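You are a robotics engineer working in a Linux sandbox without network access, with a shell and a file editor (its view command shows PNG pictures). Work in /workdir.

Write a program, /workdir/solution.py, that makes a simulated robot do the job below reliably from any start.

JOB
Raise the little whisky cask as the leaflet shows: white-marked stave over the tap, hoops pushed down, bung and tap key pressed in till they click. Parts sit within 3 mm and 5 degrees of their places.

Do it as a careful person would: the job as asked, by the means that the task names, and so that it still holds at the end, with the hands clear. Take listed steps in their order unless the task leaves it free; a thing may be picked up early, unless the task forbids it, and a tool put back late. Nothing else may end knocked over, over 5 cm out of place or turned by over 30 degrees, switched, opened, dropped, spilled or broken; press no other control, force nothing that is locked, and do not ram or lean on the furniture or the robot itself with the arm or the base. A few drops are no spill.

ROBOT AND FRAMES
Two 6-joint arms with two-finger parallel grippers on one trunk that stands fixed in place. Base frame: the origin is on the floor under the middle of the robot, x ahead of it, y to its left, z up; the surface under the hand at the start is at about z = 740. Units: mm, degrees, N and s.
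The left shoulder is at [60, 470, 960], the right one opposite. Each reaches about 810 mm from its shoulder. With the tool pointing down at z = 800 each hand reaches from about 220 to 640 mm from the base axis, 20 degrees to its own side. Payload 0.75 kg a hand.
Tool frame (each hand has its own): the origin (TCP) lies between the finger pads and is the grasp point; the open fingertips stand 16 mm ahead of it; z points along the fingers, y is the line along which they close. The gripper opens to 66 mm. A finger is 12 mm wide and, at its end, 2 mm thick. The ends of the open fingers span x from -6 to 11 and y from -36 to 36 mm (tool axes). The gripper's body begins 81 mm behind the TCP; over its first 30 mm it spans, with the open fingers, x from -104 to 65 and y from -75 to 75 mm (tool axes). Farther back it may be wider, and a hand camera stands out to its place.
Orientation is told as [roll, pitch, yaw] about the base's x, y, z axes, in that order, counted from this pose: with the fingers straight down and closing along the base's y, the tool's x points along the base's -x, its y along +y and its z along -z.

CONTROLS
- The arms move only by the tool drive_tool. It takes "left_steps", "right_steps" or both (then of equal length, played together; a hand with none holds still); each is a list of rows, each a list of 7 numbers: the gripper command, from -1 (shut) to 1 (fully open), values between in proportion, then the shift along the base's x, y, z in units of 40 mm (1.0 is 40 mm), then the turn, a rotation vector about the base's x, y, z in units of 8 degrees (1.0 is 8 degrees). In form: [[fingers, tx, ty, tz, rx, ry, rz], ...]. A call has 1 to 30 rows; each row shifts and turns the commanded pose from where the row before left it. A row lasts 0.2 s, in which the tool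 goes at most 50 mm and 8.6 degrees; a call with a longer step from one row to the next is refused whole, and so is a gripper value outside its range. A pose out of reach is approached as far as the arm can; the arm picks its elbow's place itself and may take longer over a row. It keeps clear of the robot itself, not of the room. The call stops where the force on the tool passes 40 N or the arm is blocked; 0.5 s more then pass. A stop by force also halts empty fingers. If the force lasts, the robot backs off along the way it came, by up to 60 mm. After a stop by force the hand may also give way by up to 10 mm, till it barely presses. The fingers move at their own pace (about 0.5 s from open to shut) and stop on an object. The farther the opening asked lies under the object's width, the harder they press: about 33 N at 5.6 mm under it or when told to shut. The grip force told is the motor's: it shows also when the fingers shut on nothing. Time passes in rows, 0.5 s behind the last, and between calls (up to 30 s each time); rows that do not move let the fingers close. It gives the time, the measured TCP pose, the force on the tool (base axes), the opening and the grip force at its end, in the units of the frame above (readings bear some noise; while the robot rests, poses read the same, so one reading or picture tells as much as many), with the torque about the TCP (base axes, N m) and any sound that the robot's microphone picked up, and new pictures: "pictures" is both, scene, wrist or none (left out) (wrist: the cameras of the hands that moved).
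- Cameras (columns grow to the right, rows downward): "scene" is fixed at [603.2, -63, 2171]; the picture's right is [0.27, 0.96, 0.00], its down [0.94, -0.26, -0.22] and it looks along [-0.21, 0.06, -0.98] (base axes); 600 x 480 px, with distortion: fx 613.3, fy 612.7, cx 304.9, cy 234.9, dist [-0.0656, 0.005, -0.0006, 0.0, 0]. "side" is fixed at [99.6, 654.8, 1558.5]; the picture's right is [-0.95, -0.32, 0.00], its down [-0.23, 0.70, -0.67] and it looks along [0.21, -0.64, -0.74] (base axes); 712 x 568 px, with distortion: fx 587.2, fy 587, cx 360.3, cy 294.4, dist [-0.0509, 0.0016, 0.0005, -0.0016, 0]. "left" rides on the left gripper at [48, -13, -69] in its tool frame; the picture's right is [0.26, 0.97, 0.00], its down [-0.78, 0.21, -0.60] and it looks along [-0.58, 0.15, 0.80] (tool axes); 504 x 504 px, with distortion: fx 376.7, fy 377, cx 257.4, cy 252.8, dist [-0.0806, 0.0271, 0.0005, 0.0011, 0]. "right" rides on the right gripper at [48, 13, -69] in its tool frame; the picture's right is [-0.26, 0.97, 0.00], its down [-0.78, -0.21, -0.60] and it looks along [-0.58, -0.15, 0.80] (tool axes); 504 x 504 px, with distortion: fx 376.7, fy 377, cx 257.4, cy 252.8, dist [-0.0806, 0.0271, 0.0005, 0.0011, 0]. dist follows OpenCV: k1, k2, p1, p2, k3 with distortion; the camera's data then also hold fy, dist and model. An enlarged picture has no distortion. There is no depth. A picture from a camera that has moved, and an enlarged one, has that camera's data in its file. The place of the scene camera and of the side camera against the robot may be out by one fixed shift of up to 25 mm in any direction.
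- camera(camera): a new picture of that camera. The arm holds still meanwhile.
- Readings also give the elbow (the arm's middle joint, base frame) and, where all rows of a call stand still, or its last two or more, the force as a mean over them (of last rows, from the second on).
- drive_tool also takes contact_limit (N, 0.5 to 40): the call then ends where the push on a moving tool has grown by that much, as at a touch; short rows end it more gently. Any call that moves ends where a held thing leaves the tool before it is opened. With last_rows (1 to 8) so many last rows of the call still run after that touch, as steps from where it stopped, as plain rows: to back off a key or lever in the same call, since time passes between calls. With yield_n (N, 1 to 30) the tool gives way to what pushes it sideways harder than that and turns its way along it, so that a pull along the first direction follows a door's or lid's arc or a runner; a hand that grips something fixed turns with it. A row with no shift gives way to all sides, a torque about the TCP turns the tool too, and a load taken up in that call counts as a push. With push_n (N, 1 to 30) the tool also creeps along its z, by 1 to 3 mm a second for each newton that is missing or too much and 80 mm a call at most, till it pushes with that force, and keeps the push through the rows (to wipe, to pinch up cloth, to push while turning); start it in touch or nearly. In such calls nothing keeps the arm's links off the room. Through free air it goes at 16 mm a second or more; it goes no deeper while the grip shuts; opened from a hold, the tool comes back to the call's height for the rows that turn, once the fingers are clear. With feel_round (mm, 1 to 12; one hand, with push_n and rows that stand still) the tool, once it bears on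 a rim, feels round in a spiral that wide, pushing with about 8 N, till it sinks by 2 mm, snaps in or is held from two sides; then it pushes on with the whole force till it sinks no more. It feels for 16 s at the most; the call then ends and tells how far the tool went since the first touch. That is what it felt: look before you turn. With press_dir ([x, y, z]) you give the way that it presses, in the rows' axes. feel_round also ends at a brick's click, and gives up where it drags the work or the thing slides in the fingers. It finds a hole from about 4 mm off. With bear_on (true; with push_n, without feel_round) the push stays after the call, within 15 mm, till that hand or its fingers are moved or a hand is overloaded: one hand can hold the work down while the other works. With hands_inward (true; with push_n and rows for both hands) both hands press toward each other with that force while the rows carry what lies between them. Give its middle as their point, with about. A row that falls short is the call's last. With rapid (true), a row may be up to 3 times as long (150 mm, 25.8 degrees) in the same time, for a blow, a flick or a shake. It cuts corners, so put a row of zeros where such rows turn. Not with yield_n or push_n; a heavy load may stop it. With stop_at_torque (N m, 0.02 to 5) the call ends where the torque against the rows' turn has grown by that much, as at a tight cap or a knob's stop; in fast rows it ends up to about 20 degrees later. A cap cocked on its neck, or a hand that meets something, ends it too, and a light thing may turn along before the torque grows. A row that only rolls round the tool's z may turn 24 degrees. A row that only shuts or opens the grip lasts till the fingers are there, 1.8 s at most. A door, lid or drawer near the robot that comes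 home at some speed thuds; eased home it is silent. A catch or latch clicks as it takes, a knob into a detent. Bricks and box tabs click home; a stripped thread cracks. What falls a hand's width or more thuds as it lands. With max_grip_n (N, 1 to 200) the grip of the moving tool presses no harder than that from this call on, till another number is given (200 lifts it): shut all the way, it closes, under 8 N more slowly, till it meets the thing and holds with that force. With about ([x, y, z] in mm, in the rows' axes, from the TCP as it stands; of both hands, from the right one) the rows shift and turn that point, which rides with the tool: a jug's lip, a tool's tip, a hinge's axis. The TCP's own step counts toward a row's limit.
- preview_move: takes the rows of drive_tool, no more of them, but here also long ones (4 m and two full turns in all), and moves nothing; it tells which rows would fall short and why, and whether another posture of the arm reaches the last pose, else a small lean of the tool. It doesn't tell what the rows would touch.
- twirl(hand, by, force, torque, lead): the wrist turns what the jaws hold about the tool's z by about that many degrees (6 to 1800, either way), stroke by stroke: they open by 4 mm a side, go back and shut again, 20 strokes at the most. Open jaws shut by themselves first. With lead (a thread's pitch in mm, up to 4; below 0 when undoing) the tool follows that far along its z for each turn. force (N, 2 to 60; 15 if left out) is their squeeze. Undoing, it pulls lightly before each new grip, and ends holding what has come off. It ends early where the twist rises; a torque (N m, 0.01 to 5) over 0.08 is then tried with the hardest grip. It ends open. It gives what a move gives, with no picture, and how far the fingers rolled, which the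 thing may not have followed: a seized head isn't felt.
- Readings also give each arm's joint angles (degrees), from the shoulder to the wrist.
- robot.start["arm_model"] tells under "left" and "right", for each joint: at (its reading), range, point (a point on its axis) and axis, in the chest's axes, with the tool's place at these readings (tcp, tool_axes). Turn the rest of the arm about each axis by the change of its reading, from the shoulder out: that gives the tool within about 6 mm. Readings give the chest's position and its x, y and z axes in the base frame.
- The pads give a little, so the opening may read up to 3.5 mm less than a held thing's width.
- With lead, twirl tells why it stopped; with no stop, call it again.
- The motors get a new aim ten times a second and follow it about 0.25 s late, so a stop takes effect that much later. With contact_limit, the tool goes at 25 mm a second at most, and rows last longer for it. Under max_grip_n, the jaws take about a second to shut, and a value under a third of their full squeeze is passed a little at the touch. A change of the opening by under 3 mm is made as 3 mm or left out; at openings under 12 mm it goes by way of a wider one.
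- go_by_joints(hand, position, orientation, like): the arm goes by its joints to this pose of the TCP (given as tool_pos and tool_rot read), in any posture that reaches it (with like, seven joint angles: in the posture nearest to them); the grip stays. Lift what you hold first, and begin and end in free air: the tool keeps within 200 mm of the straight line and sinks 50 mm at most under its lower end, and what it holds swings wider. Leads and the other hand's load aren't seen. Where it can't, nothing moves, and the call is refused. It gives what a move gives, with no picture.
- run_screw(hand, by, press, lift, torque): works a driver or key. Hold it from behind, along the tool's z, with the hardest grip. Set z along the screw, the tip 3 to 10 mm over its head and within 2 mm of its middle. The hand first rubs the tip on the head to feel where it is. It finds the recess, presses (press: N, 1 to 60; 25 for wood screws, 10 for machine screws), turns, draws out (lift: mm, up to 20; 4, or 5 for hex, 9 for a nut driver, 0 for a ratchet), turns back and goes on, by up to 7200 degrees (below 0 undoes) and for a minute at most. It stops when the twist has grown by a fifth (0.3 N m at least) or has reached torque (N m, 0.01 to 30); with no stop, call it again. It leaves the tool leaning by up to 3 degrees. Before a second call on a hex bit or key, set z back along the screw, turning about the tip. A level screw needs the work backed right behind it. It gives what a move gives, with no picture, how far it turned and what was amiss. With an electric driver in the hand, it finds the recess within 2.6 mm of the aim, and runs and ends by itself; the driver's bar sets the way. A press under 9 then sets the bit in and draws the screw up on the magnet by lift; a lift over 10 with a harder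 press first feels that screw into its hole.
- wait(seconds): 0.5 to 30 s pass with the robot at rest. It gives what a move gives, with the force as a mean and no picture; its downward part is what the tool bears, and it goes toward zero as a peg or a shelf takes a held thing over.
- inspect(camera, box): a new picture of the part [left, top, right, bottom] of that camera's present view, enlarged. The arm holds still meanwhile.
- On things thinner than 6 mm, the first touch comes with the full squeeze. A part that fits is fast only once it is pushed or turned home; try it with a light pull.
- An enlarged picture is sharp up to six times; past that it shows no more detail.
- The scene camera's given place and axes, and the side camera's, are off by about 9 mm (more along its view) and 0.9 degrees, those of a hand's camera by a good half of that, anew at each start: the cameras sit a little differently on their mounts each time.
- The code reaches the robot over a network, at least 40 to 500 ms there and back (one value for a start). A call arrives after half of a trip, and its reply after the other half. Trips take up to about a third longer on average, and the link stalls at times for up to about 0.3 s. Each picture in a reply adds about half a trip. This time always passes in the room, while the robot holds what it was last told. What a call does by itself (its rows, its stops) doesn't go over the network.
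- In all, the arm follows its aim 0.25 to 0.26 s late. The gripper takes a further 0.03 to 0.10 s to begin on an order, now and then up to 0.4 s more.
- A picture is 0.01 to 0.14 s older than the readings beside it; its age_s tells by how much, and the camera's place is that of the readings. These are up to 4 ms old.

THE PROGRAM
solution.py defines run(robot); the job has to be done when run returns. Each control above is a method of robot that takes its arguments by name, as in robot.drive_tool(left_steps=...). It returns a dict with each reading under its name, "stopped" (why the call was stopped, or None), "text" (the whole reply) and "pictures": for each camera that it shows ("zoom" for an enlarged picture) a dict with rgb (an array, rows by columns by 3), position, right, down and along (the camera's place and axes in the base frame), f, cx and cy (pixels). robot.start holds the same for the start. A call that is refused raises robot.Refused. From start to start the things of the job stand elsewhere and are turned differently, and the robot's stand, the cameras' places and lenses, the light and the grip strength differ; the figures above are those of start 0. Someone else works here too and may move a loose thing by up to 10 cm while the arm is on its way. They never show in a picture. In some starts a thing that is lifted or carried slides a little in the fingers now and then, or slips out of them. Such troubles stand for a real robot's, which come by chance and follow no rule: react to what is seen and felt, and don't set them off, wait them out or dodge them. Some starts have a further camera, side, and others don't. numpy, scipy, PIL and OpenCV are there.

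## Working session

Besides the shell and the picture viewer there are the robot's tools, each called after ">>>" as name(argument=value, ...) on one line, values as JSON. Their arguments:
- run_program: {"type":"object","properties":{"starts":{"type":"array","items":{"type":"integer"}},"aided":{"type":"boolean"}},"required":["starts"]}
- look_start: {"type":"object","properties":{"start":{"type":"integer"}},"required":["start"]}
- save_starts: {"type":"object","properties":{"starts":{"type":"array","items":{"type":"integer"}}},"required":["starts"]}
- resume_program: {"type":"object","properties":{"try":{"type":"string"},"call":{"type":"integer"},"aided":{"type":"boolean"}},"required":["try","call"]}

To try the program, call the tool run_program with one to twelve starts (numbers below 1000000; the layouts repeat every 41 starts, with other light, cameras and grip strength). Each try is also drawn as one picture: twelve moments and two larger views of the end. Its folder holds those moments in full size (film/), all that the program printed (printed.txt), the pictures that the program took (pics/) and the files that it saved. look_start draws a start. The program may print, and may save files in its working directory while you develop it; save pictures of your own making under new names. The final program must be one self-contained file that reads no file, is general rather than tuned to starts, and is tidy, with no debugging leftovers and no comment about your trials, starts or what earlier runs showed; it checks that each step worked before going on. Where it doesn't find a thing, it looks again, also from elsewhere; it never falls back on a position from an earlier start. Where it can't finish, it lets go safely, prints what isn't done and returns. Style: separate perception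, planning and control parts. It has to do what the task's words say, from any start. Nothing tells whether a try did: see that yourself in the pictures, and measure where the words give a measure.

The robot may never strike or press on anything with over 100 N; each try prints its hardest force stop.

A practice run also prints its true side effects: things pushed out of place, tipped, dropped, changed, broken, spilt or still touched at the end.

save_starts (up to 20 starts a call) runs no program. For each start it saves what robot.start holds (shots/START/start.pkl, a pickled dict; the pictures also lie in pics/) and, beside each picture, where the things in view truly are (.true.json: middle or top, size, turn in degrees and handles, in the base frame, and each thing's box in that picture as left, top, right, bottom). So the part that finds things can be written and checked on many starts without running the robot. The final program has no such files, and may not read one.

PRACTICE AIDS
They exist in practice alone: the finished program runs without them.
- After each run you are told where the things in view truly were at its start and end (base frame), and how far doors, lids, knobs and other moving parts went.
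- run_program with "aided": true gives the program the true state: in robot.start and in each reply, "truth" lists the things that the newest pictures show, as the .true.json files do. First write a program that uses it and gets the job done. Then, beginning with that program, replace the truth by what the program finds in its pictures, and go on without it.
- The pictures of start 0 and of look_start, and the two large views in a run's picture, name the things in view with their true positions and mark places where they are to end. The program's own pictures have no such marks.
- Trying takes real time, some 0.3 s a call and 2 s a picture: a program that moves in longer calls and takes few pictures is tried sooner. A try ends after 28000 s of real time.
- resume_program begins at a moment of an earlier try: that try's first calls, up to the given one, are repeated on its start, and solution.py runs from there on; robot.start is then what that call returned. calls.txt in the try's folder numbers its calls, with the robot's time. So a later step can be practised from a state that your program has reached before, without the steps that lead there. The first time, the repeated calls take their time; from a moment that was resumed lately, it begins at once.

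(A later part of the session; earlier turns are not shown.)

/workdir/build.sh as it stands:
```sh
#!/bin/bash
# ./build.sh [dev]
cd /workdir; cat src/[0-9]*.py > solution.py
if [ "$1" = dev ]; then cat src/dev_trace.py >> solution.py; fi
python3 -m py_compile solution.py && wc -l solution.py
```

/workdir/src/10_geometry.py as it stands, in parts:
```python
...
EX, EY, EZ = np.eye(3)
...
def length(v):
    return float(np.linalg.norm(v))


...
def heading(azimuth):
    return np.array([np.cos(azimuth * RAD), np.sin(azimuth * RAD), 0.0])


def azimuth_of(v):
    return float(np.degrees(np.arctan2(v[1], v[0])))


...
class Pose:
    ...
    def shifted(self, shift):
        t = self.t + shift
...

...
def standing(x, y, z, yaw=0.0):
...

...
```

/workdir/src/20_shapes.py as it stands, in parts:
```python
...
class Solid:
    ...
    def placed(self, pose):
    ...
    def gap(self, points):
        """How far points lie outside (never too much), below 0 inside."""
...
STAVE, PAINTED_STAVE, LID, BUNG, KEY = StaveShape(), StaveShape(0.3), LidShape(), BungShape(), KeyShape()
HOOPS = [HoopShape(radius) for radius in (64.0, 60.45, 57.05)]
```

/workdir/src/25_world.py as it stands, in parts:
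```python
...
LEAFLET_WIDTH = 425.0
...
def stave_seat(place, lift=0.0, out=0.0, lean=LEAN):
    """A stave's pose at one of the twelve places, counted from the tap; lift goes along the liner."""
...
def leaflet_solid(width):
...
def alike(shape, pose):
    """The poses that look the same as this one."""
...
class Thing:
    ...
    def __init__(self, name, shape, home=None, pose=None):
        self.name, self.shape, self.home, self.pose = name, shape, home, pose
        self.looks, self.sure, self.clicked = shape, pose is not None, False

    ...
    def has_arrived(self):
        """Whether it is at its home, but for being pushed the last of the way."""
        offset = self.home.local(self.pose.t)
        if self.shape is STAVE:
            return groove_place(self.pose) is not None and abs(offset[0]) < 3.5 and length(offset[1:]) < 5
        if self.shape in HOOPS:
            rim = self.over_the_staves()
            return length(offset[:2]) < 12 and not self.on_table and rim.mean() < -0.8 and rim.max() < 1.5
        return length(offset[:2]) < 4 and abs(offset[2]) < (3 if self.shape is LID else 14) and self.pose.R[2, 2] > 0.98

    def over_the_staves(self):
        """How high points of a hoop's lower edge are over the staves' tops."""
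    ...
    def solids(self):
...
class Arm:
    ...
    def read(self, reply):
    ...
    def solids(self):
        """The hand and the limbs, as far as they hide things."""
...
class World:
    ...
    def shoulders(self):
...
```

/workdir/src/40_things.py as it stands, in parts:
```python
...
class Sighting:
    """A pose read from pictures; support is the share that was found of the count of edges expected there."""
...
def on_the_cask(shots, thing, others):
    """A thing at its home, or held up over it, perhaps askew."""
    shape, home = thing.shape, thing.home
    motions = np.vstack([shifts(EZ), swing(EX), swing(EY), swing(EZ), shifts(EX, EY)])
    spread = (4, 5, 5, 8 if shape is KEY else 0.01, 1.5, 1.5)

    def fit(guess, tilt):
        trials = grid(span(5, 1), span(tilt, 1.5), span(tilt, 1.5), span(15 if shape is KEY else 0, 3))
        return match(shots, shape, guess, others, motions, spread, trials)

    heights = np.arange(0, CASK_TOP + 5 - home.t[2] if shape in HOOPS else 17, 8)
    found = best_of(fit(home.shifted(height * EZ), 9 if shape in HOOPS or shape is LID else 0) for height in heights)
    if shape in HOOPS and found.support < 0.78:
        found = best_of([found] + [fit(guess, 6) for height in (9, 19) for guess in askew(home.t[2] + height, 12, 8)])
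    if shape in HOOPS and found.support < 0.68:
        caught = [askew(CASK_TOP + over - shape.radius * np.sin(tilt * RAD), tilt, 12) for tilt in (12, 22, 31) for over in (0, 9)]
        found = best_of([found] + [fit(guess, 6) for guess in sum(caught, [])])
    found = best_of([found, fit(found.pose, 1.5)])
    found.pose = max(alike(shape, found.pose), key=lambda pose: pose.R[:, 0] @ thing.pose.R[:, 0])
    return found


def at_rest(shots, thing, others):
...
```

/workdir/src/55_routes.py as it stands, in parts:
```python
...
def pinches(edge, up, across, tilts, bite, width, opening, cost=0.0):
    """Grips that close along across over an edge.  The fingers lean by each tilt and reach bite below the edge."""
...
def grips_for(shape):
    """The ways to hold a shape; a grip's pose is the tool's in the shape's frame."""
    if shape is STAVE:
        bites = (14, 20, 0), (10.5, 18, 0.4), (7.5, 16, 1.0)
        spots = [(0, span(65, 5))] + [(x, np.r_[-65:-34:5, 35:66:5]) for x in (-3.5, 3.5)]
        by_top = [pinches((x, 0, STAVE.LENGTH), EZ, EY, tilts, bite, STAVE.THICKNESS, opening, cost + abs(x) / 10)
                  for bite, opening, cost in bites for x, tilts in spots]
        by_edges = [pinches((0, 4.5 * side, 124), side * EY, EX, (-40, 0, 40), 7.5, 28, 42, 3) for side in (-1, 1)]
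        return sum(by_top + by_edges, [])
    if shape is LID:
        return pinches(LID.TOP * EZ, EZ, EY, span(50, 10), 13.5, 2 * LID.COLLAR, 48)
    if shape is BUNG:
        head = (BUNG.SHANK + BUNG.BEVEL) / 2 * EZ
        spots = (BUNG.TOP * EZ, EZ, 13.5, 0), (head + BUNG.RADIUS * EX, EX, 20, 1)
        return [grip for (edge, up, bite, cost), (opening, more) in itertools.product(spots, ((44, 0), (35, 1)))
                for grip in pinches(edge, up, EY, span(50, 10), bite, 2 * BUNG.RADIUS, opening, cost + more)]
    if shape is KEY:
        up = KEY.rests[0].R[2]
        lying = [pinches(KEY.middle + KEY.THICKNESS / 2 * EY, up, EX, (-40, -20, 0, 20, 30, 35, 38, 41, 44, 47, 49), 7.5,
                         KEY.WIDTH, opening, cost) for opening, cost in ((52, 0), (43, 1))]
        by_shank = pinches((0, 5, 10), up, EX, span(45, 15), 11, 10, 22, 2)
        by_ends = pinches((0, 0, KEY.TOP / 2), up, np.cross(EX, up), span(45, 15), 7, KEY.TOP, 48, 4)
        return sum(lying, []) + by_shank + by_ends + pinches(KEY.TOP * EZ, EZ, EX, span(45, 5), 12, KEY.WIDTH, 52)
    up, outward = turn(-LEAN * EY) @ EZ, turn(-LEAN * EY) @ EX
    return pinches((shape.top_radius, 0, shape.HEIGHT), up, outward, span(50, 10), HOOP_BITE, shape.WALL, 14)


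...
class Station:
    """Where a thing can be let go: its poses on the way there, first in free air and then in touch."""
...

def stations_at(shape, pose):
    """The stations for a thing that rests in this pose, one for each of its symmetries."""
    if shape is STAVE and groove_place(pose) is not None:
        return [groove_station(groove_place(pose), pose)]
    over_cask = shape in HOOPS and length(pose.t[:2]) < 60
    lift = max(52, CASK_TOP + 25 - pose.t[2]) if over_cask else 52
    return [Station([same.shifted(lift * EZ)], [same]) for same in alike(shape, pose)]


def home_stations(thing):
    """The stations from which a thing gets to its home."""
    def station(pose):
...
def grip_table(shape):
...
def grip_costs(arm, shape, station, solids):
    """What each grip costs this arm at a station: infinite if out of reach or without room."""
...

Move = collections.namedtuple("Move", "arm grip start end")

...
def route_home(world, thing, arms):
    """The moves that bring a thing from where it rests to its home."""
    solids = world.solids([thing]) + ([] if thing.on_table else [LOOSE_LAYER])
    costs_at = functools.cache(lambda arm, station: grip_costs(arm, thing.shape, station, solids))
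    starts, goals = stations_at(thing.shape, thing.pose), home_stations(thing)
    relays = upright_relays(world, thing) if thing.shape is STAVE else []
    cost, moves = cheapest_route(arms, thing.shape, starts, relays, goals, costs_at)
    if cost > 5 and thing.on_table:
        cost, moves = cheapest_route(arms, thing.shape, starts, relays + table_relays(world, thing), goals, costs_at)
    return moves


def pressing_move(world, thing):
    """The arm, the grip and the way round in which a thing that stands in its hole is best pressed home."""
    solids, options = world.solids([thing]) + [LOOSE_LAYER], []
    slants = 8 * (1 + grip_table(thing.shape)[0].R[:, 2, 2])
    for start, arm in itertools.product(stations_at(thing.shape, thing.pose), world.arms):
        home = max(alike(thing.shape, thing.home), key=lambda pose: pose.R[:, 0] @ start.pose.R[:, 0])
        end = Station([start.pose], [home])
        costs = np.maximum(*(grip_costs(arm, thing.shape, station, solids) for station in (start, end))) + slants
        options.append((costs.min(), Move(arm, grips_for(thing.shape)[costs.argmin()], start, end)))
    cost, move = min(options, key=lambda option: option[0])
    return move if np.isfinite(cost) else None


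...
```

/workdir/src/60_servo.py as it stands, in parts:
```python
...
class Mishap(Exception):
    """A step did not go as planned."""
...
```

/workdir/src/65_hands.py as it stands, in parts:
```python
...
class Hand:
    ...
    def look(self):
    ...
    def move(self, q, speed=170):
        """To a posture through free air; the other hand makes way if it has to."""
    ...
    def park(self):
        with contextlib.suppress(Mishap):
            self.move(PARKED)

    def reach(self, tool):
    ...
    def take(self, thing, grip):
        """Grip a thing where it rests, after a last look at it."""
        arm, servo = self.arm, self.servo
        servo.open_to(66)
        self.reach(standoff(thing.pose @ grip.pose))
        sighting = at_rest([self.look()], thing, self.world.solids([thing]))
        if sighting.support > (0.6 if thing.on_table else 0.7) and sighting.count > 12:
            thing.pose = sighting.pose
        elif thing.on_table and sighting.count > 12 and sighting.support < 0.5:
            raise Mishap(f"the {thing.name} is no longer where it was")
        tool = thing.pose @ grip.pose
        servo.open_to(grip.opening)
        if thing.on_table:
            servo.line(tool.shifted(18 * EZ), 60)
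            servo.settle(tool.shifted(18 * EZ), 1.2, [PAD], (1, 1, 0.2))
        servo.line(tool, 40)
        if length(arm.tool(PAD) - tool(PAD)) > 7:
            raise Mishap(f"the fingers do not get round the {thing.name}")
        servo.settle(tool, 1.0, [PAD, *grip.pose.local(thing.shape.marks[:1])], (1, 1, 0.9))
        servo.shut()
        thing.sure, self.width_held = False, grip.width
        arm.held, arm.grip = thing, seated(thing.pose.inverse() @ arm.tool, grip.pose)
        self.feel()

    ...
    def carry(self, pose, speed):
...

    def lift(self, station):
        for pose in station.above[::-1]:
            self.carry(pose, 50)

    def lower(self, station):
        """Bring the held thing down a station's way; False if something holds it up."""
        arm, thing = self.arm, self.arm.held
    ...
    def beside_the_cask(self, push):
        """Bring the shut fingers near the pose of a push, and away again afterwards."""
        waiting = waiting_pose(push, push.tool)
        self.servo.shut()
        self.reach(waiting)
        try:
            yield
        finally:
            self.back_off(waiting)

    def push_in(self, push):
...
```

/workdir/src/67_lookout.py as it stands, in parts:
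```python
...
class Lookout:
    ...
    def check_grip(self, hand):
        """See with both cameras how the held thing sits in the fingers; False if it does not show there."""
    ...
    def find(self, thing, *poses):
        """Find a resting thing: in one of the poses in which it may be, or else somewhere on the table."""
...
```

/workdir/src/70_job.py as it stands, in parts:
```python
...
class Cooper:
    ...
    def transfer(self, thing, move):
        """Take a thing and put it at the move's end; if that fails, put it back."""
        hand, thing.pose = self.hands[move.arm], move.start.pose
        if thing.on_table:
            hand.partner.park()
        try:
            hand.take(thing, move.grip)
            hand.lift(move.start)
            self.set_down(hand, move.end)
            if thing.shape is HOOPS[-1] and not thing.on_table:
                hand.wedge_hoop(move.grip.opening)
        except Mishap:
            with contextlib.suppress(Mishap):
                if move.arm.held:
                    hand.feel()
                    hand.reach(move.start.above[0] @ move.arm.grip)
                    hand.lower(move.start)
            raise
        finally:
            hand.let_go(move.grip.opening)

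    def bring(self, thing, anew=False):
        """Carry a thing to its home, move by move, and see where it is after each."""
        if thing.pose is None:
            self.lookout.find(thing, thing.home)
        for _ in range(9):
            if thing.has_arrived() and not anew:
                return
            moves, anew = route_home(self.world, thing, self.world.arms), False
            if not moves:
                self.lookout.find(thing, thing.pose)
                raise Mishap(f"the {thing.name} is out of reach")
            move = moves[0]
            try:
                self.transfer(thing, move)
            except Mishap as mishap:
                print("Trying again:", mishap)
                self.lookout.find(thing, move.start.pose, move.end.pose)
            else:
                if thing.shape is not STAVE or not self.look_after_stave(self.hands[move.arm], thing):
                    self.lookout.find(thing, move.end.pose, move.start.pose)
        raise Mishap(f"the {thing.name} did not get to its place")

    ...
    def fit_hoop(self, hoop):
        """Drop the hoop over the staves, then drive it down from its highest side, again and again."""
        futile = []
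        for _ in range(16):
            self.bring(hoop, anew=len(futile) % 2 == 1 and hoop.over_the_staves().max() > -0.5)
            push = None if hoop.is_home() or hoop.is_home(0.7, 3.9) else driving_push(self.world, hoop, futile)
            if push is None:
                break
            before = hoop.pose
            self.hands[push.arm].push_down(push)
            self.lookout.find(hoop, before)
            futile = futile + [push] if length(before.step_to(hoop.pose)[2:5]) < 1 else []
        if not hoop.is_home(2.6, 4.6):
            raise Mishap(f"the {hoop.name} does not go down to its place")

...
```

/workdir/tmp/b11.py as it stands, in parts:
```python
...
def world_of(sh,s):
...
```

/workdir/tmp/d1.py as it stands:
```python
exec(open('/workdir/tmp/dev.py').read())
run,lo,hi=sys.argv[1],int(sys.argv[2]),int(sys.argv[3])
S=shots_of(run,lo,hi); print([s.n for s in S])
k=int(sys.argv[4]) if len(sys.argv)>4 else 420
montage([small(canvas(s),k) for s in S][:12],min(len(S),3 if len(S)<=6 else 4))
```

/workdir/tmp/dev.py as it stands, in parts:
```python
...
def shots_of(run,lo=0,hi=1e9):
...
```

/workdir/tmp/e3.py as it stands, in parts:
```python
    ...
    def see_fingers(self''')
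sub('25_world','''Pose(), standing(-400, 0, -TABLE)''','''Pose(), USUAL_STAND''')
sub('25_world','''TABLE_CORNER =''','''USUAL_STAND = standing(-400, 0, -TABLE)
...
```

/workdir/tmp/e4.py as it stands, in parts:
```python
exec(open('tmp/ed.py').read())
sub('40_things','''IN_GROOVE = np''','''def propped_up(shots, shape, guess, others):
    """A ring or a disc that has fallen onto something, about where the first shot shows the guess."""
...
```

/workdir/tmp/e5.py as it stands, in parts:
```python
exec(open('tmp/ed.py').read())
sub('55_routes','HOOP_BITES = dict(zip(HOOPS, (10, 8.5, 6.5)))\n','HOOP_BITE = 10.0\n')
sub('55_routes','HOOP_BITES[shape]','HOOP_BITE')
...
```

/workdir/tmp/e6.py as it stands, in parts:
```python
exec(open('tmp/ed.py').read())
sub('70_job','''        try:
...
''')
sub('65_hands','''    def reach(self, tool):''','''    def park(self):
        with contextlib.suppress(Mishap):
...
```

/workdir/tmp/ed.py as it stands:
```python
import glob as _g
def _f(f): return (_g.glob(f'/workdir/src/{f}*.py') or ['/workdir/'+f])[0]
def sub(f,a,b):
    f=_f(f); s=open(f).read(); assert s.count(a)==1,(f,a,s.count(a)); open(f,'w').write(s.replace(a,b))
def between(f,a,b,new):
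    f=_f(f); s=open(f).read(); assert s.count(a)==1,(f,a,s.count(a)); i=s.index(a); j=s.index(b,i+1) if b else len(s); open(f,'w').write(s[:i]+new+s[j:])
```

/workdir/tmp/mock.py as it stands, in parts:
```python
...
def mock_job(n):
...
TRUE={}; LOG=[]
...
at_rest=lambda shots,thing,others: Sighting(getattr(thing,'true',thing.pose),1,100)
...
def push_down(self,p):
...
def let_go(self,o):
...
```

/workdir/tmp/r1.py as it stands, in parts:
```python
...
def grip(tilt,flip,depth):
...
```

```bash
cd /workdir && cp -r src old/src_ctx9 && cat > tmp/e1.py <<'E'
exec(open('tmp/ed.py').read())
sub('55_routes','''def stations_at(shape, pose):
    """The stations for a thing that rests in this pose, one for each of its symmetries."""
''','''def way_out(thing, solids):
    """The least level shift after which a thing on the table has nothing over it."""
    skin = thing.pose(thing.shape.skin)
    near = [solid for solid in solids if solid.gap(thing.centre) < 170]
    for reach in range(0, 73, 8):
        shifts = np.array([reach * heading(angle) for angle in range(0, 360, 30)])
        points = skin + (shifts[:, None] + np.outer((8, 30, 45, 60, 75), EZ))[:, :, None]
        room = np.min([solid.gap(points).min(-1) for solid in near] + [np.full(points.shape[:2], 20)], axis=0)
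        room = np.minimum(room[:, 1:].min(1), room[:, 0] + (4 if reach else np.inf))
        if room.max() > (6 if reach else 2):
            return shifts[room.argmax()]
    return np.zeros(3)


def stations_at(shape, pose, aside=np.zeros(3)):
    """The stations for a thing that rests in this pose, one for each of its symmetries."""
''')
sub('55_routes','''    return [Station([same.shifted(lift * EZ)], [same]) for same in alike(shape, pose)]''',
'''    heights = (lift, 8) if aside.any() else (lift,)
    return [Station([same.shifted(aside + height * EZ) for height in heights], [same]) for same in alike(shape, pose)]''')
sub('55_routes','''    costs_at = functools.cache(lambda arm, station: grip_costs(arm, thing.shape, station, solids))
    starts, goals = stations_at(thing.shape, thing.pose), home_stations(thing)
''','''    starts = stations_at(thing.shape, thing.pose, way_out(thing, solids) if thing.on_table else np.zeros(3))
    goals = home_stations(thing)

    @functools.cache
    def costs_at(arm, station):
        return grip_costs(arm, thing.shape, station, solids) + distrust(arm, thing, station)

''')
sub('55_routes','''Move = collections''','''def distrust(arm, thing, station):
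    """A cost for the grips at a station that are like those with which this arm has failed."""
    tools = station.pose @ grip_table(thing.shape)[0]
    return sum(np.exp(-(((tools.R - failed.R) / 0.6) ** 2).sum((1, 2)) - (((tools.t - failed.t) / 50) ** 2).sum(1))
               for culprit, failed in thing.failed_grips if culprit is arm)


Move = collections''')
sub('55_routes','pinches((0, 5, 10), up','pinches((0, 5, 7.5), up')
sub('25_world','self.looks, self.sure, self.clicked = shape, pose is not None, False','self.looks, self.sure, self.clicked, self.failed_grips = shape, pose is not None, False, []')
sub('25_world','''            rim = self.over_the_staves()
            return length(offset[:2]) < 12 and not self.on_table and rim.mean() < -0.8 and rim.max() < 1.5''',
'''            rim = self.over_the_staves()
            return length(offset[:2]) < (12 if rim.max() < 1.5 else 1.6) and not self.on_table and rim.mean() < -0.8''')
sub('65_hands','''        sighting = at_rest([self.look()], thing, self.world.solids([thing]))
        if sighting''','''        shot, needs_two_views = self.look(), thing.shape in HOOPS and not thing.on_table
        sighting = Sighting(None) if needs_two_views else at_rest([shot], thing, self.world.solids([thing]))
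        if sighting''')
sub('65_hands','''    def lift(self, station):
        for pose in station.above[::-1]:
            self.carry(pose, 50)
''','''    def lift(self, station):
        """Bring the held thing up a station's way; False if something holds it back."""
        for pose in station.above[::-1]:
            self.carry(pose, 50)
        return length(self.arm.held.pose.t - station.above[0].t) < 7
''')
sub('40_things','''    found.pose = max(alike(shape, found.pose), key=lambda pose: pose.R[:, 0] @ thing.pose.R[:, 0])
    return found
''','''    found.pose = max(alike(shape, found.pose), key=lambda pose: pose.R[:, 0] @ thing.pose.R[:, 0])
    too_deep = found.pose.t[2] < home.t[2] - (7 if shape in HOOPS else 3.2)
    return Sighting(found.pose) if too_deep else found
''')
sub('70_job','''            hand.lift(move.start)
            self.set_down''','''            if not hand.lift(move.start) and not self.lookout.check_grip(hand):
                raise Mishap(f"the {thing.name} has caught on something")
            self.set_down''')
sub('70_job','''        except Mishap:
            with contextlib.suppress(Mishap):
                if move.arm.held:''','''        except Mishap:
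            thing.failed_grips.append((move.arm, move.start.pose @ move.grip.pose))
            with contextlib.suppress(Mishap):
                if move.arm.held:''')
sub('70_job','''            self.hands[push.arm].push_down(push)
''','''            with contextlib.suppress(Mishap):
                self.hands[push.arm].push_down(push)
''')
sub('70_job','''            finally:
                hand.let_go(move.grip.opening)
            self.lookout.find(thing, thing.pose)''','''            except Mishap as mishap:
                print("Trying again:", mishap)
                thing.failed_grips.append((move.arm, move.start.pose @ move.grip.pose))
            hand.let_go(move.grip.opening)
            self.lookout.find(thing, thing.pose)''')
sub('55_routes','''for station in (start, end))) + slants
''','''for station in (start, end)))
        costs += slants + distrust(arm, thing, start)
''')
E
python3 tmp/e1.py && cat tmp/mock.py | head -70; grep -n "^def shifts" src/*.py
```

```text
# kinematic mock: no pictures, perfect calibration
import os,sys; os.makedirs('/tmp/mock',exist_ok=True); os.chdir('/tmp/mock')
exec(open('/workdir/tmp/dev.py').read())
class Mock:
    class Refused(Exception): pass
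    def __init__(s,n):
        s.start=start_of(n); s.r=dict(s.start,stopped=None,text=''); s.ch={h:Chain(h,s.start) for h in HANDS}
        s.cmd={h:pose_from_reading(s.start[h+'_tool_pos'],s.start[h+'_tool_rot']) for h in HANDS}; s.t=0; s.grip=9
    def out(s,h):
        p=s.cmd[h]; q=s.ch[h].solve(p); assert np.isfinite(q).all(),'unreachable command'
        sv=s.servos[h]; q=q+sv.sag(q); old=s.ch[h].joints_of(s.r[h+'_joint angles']); q=np.clip(old,q-sv.friction(q),q+sv.friction(q)); p=s.ch[h].tool(q)
        s.r=dict(s.r); s.r.update({h+'_tool_pos':p.t.tolist(),h+'_tool_rot':angles_of(p).tolist(),h+'_joint angles':np.insert(q*s.ch[h].signs,2,0).tolist(),'time_s':s.t}); return s.r
    def go_by_joints(s,hand,position,orientation,like): s.cmd[hand]=pose_from_reading(position,orientation); s.t+=1; return s.out(hand)
    def drive_tool(s,**k):
        for h in HANDS:
            for row in k.get(h+'_steps',()):
                st=np.array(row[1:])*ROW_UNITS; assert length(st[:3])<50 and length(st[3:])<8.6 and abs(row[0])<=1
                s.cmd[h]=s.cmd[h].moved(st); s.t+=.2; s.out(h); s.r[h+'_gripper_width']=max(33*(row[0]+1),s.grip-1,0)
        s.t+=.8; return s.r
    def camera(s,camera): s.t+=.4; return s.r
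def true_things(n):
    T={}
    for f in glob.glob(f'/workdir/shots/{n%41}/**/*.true.json',recursive=True):
        d=json.load(open(f))
        for t in (d if isinstance(d,list) else d.get('things',[])): T[t['name']]=np.array(t['centre'])[:2]-MARKED[n%41]+(11,135.9)
    return T
def mock_job(n):
    robot=Mock(n); job=Cooper(robot); robot.servos={a.hand:h.servo for a,h in job.hands.items()}; w=job.world
    for a in w.arms: a.stand=standing(*(MARKED[n%41]-(11,135.9)),TABLE).inverse()
    T=true_things(n); TRUE.clear(); rng=np.random.default_rng(n); sol=list(FIXTURE_SOLIDS)
    for th,nm,d in zip(w.hoops+[w.lid],('large hoop','medium hoop','small hoop','cask lid'),((-90,-175),(130,-190),(-105,305),(-110,145))):
        TRUE[th.shape]=standing(*T.get(nm,d),0); sol+=[x.placed(TRUE[th.shape]) for x in th.shape.solids]+[drum(66,0,14).placed(TRUE[th.shape])]
    for th in (w.bung,w.key):
        for _ in range(999):
            p=standing(rng.uniform(-142,200),rng.uniform(-340,60),0,rng.uniform(0,360))@th.shape.rests[n%2 if th is w.bung else 0]
            if min(x.gap(p(th.shape.skin)).min() for x in sol)>12 and cdist([p.t[:2]],w.shoulders()[:,:2]).min()<600: break
        TRUE[th.shape]=p; sol+=[x.placed(p) for x in th.shape.solids]
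    return robot,job
TRUE={}; LOG=[]
find_bench=lambda *a: Pose()
find_leaflet=lambda *a: standing(230,0,0)
def _sight(self,shot):
    if len(self.calibration.sightings)<14: self.calibration.see_bench(shot.pose,np.diag([10,10,10,500,500,500.]))
    return True
Hand.sight=_sight
at_rest=lambda shots,thing,others: Sighting(getattr(thing,'true',thing.pose),1,100)
in_the_fingers=lambda shots,arm,others: (LOG.append('!1view') if len(shots)<2 else 0, Sighting(arm.held.pose,1,100))[1]
whiteness=lambda shots,stave: 0.8 if length(stave.pose.t)<140 else 0.4
def scan_table(shot,shape,others): p=TRUE[shape](shape.skin); return [TRUE[shape]] if (shot.shows(p)&unhidden(p,shot.pose.t,others)).mean()>.7 and length(p[0]-shot.pose.t)<500 else []
on_the_table=lambda shots,shape,guess,others,doubt: Sighting(guess,float(guess is TRUE[shape]),100)
_take=Hand.take
def take(self,thing,grip):
    self.servo.robot.grip=grip.width
    if thing.shape is not STAVE: LOG.append(f'{thing.name[:3]}:{self.arm.hand[0]}{angle_between((thing.pose@grip.pose).R[:,2],-EZ):.0f}')
    _take(self,thing,grip)
Hand.take=take
_push=Hand.push_down
def push_down(self,p):
    self.servo.robot.grip=0; LOG.append(f'p{self.arm.hand[0]}{azimuth_of(p.outward):.0f}/{angle_between(p.tool.R[:,2],-EZ):.0f}'); _push(self,p)
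    h=[h for h in self.world.hoops if h.has_arrived()][-1]; d=min(p.depth,18)*np.random.uniform(.8,1.2)
    h.true=h.pose.moved(np.r_[0,0,-.37*d,np.cross(EZ,p.outward)*.63*d/60/RAD])
Hand.push_down=push_down
_let=Hand.let_go
def let_go(self,o):
    h=self.arm.held; _let(self,o)
    if h and h.shape in HOOPS and not h.on_table: h.true=Pose(t=(0,0,min(h.home.t[2]+24,196.5)))
Hand.let_go=let_go
def _press(self,force,point,depth): self.line(self.arm.tool.shifted(-min(depth-5,12)*EZ),30); self.clicked=True
Servo.press=_press
if __name__=='__main__':
src/40_things.py:18:def shifts(*directions):
```

```bash
cd /workdir && cat > tmp/e1.py <<'E'
exec(open('tmp/ed.py').read())
sub('55_routes','shifts = np.array([reach','ways = np.array([reach')
sub('55_routes','(shifts[:, None] + np.outer((8','(ways[:, None] + np.outer((8')
sub('55_routes','return shifts[room.argmax()]','return ways[room.argmax()]')
E
python3 tmp/e1.py; cat > tmp/d5.py <<'E'
__name__='x'; exec(open('/workdir/tmp/b11.py').read())
sh=shots_of('023_start17',392,392)[0]; w=world_of(sh,17); h=w.hoops[0]; t0=time.time()
print(h.pose.t, way_out(h,w.solids([h])),time.time()-t0, w.shoulders())
m=route_home(w,h,w.arms); print([(x.arm.hand,[p.t for p in x.start.way]) for x in m])
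for p in ((-150,0),(-140,40),(-110,-95),(150,-150),(170,0)):
    h.pose=standing(*p,0); print(p,way_out(h,w.solids([h])))
for t in w.loose[1:]: print(t.name,t.pose.t,way_out(t,w.solids([t])))
E
timeout 200 python3 tmp/d5.py; (timeout 550 python3 tmp/mock.py -s 17 23 15 3 2>&1 | cut -c1-250) & (timeout 550 python3 tmp/mock.py -s 40 0 1 9 2>&1 | cut -c1-250); wait
```

```text
[-133.13 -112.17   -0.04] [32.  0.  0.] 0.03534054756164551 [[-290.   425.9  220. ]
 [-290.  -514.1  220. ]]
[('right', [array([-101.13, -112.17,   51.96]), array([-101.13, -112.17,    7.96]), array([-133.13, -112.17,   -0.04])])]
(-150, 0) [0. 0. 0.]
(-140, 40) [0. 0. 0.]
(-110, -95) [  8.   -13.86   0.  ]
(150, -150) [0. 0. 0.]
(170, 0) [-28.  -48.5   0. ]
medium hoop [  91.18 -189.76    0.31] [0. 0. 0.]
small hoop [-126.04  317.84    0.05] [24.  0.  0.]
lid [-99.72 143.08   0.04] [0. 0. 0.]
bung [-142.19 -318.56   -0.07] [0. 0. 0.]
tap key [128.44 -48.35  12.51] [0. 0. 0.]
Traceback (most recent call last):
  File "/workdir/tmp/mock.py", line 74, in <module>
    t=time.time(); robot,job=mock_job(n); LOG.clear()
                             ~~~~~~~~^^^
  File "/workdir/tmp/mock.py", line 28, in mock_job
    robot=Mock(n); job=Cooper(robot); robot.servos={a.hand:h.servo for a,h in job.hands.items()}; w=job.world
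  File "/workdir/tmp/mock.py", line 7, in __init__
    s.start=start_of(n); s.r=dict(s.start,stopped=None,text=''); s.ch={h:Chain(h,s.start) for h in HANDS}
            ~~~~~~~~^^^
  File "<string>", line 5, in start_of
FileNotFoundError: [Errno 2] No such file or directory: '/workdir/shots/40/start.pkl'
17 sim 833 cpu 38 [60/1] [107/5] [107/5] [116/6] lar:r11 pl90/15 pr-90/15 pl90/15 pr-90/15 [268/12] med:r11 pl60/15 pr-120/15 pl60/15 pr-120/15 pl60/15 [419/20] sma:l11 pl90/5 pr-90/15 pl90/15 pr-90/15 pl90/15 [588/27] lid:l20 [648/30] bun:r41 bun:r2
23 sim 845 cpu 42 [35/1] [65/4] [65/4] [73/5] lar:r11 pl90/15 pr-90/15 pl90/15 pr-90/15 [226/12] med:r11 pl60/15 pr-120/15 pl60/15 pr-120/15 pr-120/15 [372/19] sma:l11 pl90/5 pr-90/15 pl90/15 pr-90/15 pr-90/15 [542/27] lid:l20 [602/30] bun:r29 bun:r2
15 sim 803 cpu 42 [25/1] [81/6] [81/6] [90/7] lar:r11 pl90/15 pr-90/15 pl90/15 pr-90/15 [238/15] med:r11 pl60/15 pr-120/15 pl60/15 pr-120/15 [365/21] sma:l11 pl90/5 pr-90/15 pl90/15 pr-90/15 [521/28] lid:l20 [576/30] bun:r50 bun:r20 [653/34] tap:r0 t
3 sim 822 cpu 38 [50/1] [92/4] [92/4] [100/5] lar:r11 pl90/15 pr-90/15 pl90/15 pr-90/15 [247/12] med:r11 pl60/15 pr-120/15 pl60/15 pr-120/15 pl60/15 [399/20] sma:l11 pl90/5 pr-90/15 pl90/15 pr-90/15 pl90/15 [576/28] lid:l20 [638/30] bun:r17 bun:l20 [
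```

```bash
cd /workdir; (timeout 500 python3 tmp/mock.py 0 2>&1 | cut -c1-100,250-420) & (timeout 500 python3 tmp/mock.py -s 1 9 2>&1 | cut -c1-60,230-400); wait; ./build.sh dev; tail -3 solution.py
```

```text
MISHAP the tap key is out of reach ['press_in', 'bring']
0 sim 1307 cpu 57 [57/1] [107/6] [701/21] [715/22] lar:r11 pl90/15 pr-90/15 pl90/15 pr-90/15 [864/30[1291/53]
1 sim 926 cpu 63 [54/1] [106/6] [106/6] [116/7] lar:r11 pl90n:r30 bun:r41 bun:r20 [774/55] tap:r20 tap:r38 tap:l15 [926/63]
MISHAP the tap key is out of reach ['press_in', 'bring']
9 sim 724 cpu 42 [51/1] [93/6] [93/6] [101/6] lar:r11 pl90/134] bun:r40 bun:r20 [709/39]
2680 solution.py
    except BaseException: note(traceback.format_exc()); print(traceback.format_exc()[-400:])
    print('calls', TR.n, 'sim', TR.t, 'real', round(time.time() - TR.t0))
    faulthandler.cancel_dump_traceback_later()
```

```bash
cd /workdir && cat > tmp/d6.py <<'E'
__name__='x'; exec(open('/workdir/tmp/mock.py').read())
def ready(n):
    robot,job=mock_job(n); w=job.world
    for k,s in enumerate(w.staves): s.pose=stave_seat(k)
    for t in w.loose[:5]: t.pose=t.home
    w.leaflet=leaflet_solid(LEAFLET_WIDTH+30).placed(standing(230,0,0)); return w
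for n in (0,9):
    w=ready(n); k=w.key; k.pose=TRUE[KEY]; sol=w.solids([k])
    print(n,k.pose.t,azimuth_of(k.pose.R[:,0]),way_out(k,sol),[np.isfinite(grip_costs(a,KEY,st,sol)).sum() for a in w.arms for st in stations_at(KEY,k.pose)])
E
timeout 300 python3 tmp/d6.py; grep -h "FOUND tap key" runs/02[0-3]*/log.txt | awk '{print $6,$7,$10}' | uniq | awk '!s[int(substr($1,2)/4) int($2/4)]++' | tr '\n' ' '; echo;  grep -h "FOUND bung" runs/02[0-3]*/log.txt | awk '{print $5,$6,$11}' | uniq | awk '!s[int(substr($1,2)/4) int($2/4)]++' | tr '\n' ' '
```

```text
0 [-85.1 -82.6  12.5] -127.01177583326997 [0. 0. 0.] [np.int64(0), np.int64(0), np.int64(0), np.int64(0)]
9 [-138.19   10.18   12.5 ] -6.0111920569768404 [0. 0. 0.] [np.int64(0), np.int64(0), np.int64(0), np.int64(0)]
[148.9, -70.5, -11 [-53.2, -276.6, -103 [-113.5, -319.4, 52 [118.0, -368.4, -136 [-153.1, -263.6, 59 [198.9, -347.2, 174 [62.4, -203.8, -144 [53.0, -372.1, -147 [-124.7, -351.5, 148 [-10.3, -335.3, 25 [-174.6, -269.4, 87 [98.2, -319.7, 112 [-114.1, -289.3, -171 [-143.0, -230.0, -130 [-128.8, -327.5, 139 [-156.3, -301.3, 172 [-137.1, -307.3, 52 [128.5, -48.3, -150 [151.3, -297.5, -27 [-133.1, -292.4, 18 [15.3, -332.6, 12 [-135.6, -328.9, 44 [-60.8, -343.6, -109 [60.9, -342.7, 177 [33.3, -337.7, 120 [-136.9, -328.4, -107 [-139.1, -281.6, -105 [-118.9, -281.9, -105 [-41.1, -350.3, -97 [-115.3, -130.2, 62 [152.6, 64.1, -173 [126.0, -208.2, -90 [109.9, -349.6, -131 [56.7, -184.6, 98 [-103.5, -345.5, -116 [119.9, -297.1, -29 [56.0, -333.5, 176 [-147.6, -133.2, -33 [143.3, -328.1, 91 [-123.3, -333.7, -60 [-72.2, -267.0, 157 [136.3, -273.5, 71 [-117.5, -268.8, -96 [79.5, -309.1, -94 [-128.3, -273.9, 8 [62.4, -204.4, -144 
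[-135.5, -295.9, 0 [122.1, -310.6, 0 [104.2, -328.1, 0 [-92.4, -326.0, 0 [-138.4, -47.7, 0 [127.0, 41.9, 0 [128.9, -348.8, 0 [107.7, -304.8, 0 [182.2, -289.1, 0 [-102.1, -323.0, 0 [37.4, -351.5, 0 [-98.0, -340.4, 0 [-14.2, -237.8, 0 [-145.7, 32.7, 0 [-124.4, -346.6, 0 [52.0, -170.1, 0 [-142.5, -317.3, 0 [-167.0, -47.3, 0 [116.3, -351.7, 0 [157.6, -301.2, 0 [-169.4, -281.7, 0 [42.3, -166.8, 0 [112.9, 74.7, 0 [-108.0, -305.8, 0 [88.7, -323.4, 0 [-114.4, -263.7, 90 [-113.8, -332.8, 0 [13.0, -232.3, 0 [-141.5, -323.0, 0 [-165.8, -334.3, 0 [26.2, -242.0, 0 [-117.9, -329.8, 0 [125.2, -134.5, 0 [-146.3, -162.9, 0 [-107.9, -305.8, 0 [105.0, -325.3, 0 [117.0, -342.6, 0 [-116.8, -318.3, 0 [-123.0, -323.8, 0 [-162.2, -194.6, 0 [-142.9, 10.7, 0 
```

```bash
cd /workdir && cat > tmp/d7.py <<'E'
__name__='x'; exec(open('/workdir/tmp/mock.py').read())
def ready(n,done=True):
    robot,job=mock_job(n); w=job.world
    if done:
        for k,s in enumerate(w.staves): s.pose=stave_seat(k)
        for t in w.loose[:5]: t.pose=t.home
    w.leaflet=leaflet_solid(LEAFLET_WIDTH+30).placed(standing(240,0,0)); return w
if sys.argv[1:]:
  n=int(sys.argv[1]); W=[ready(n,d) for d in (True,False)]; print(n,W[0].shoulders()[0])
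  for x in range(200,-181,-25):
    row=''
    for w in W:
        k=w.key; sol=w.solids([k])
        for y in range(125,-376,-25):
            c=0;m=0
            for yaw in range(10,360,60):
                k.pose=standing(x,y,0,yaw)@KEY.rests[0]
                if np.hypot(x,y)<130 or min(s.gap(k.pose(KEY.skin)).min() for s in sol)<5: continue
                m+=1; c+=not any(np.isfinite(grip_costs(a,KEY,st,sol)).any() for a in w.arms[::-1] for st in stations_at(KEY,k.pose)[:1])
            row+=' ' if not m else '.' if not c else str(c)
        row+=' | '
    print(f'{x:5d}',row,flush=True)
E
(nice -n 19 timeout 1500 python3 tmp/d7.py 9 > tmp/d7.out 2>&1 &) ; echo started
```

```text
started
```

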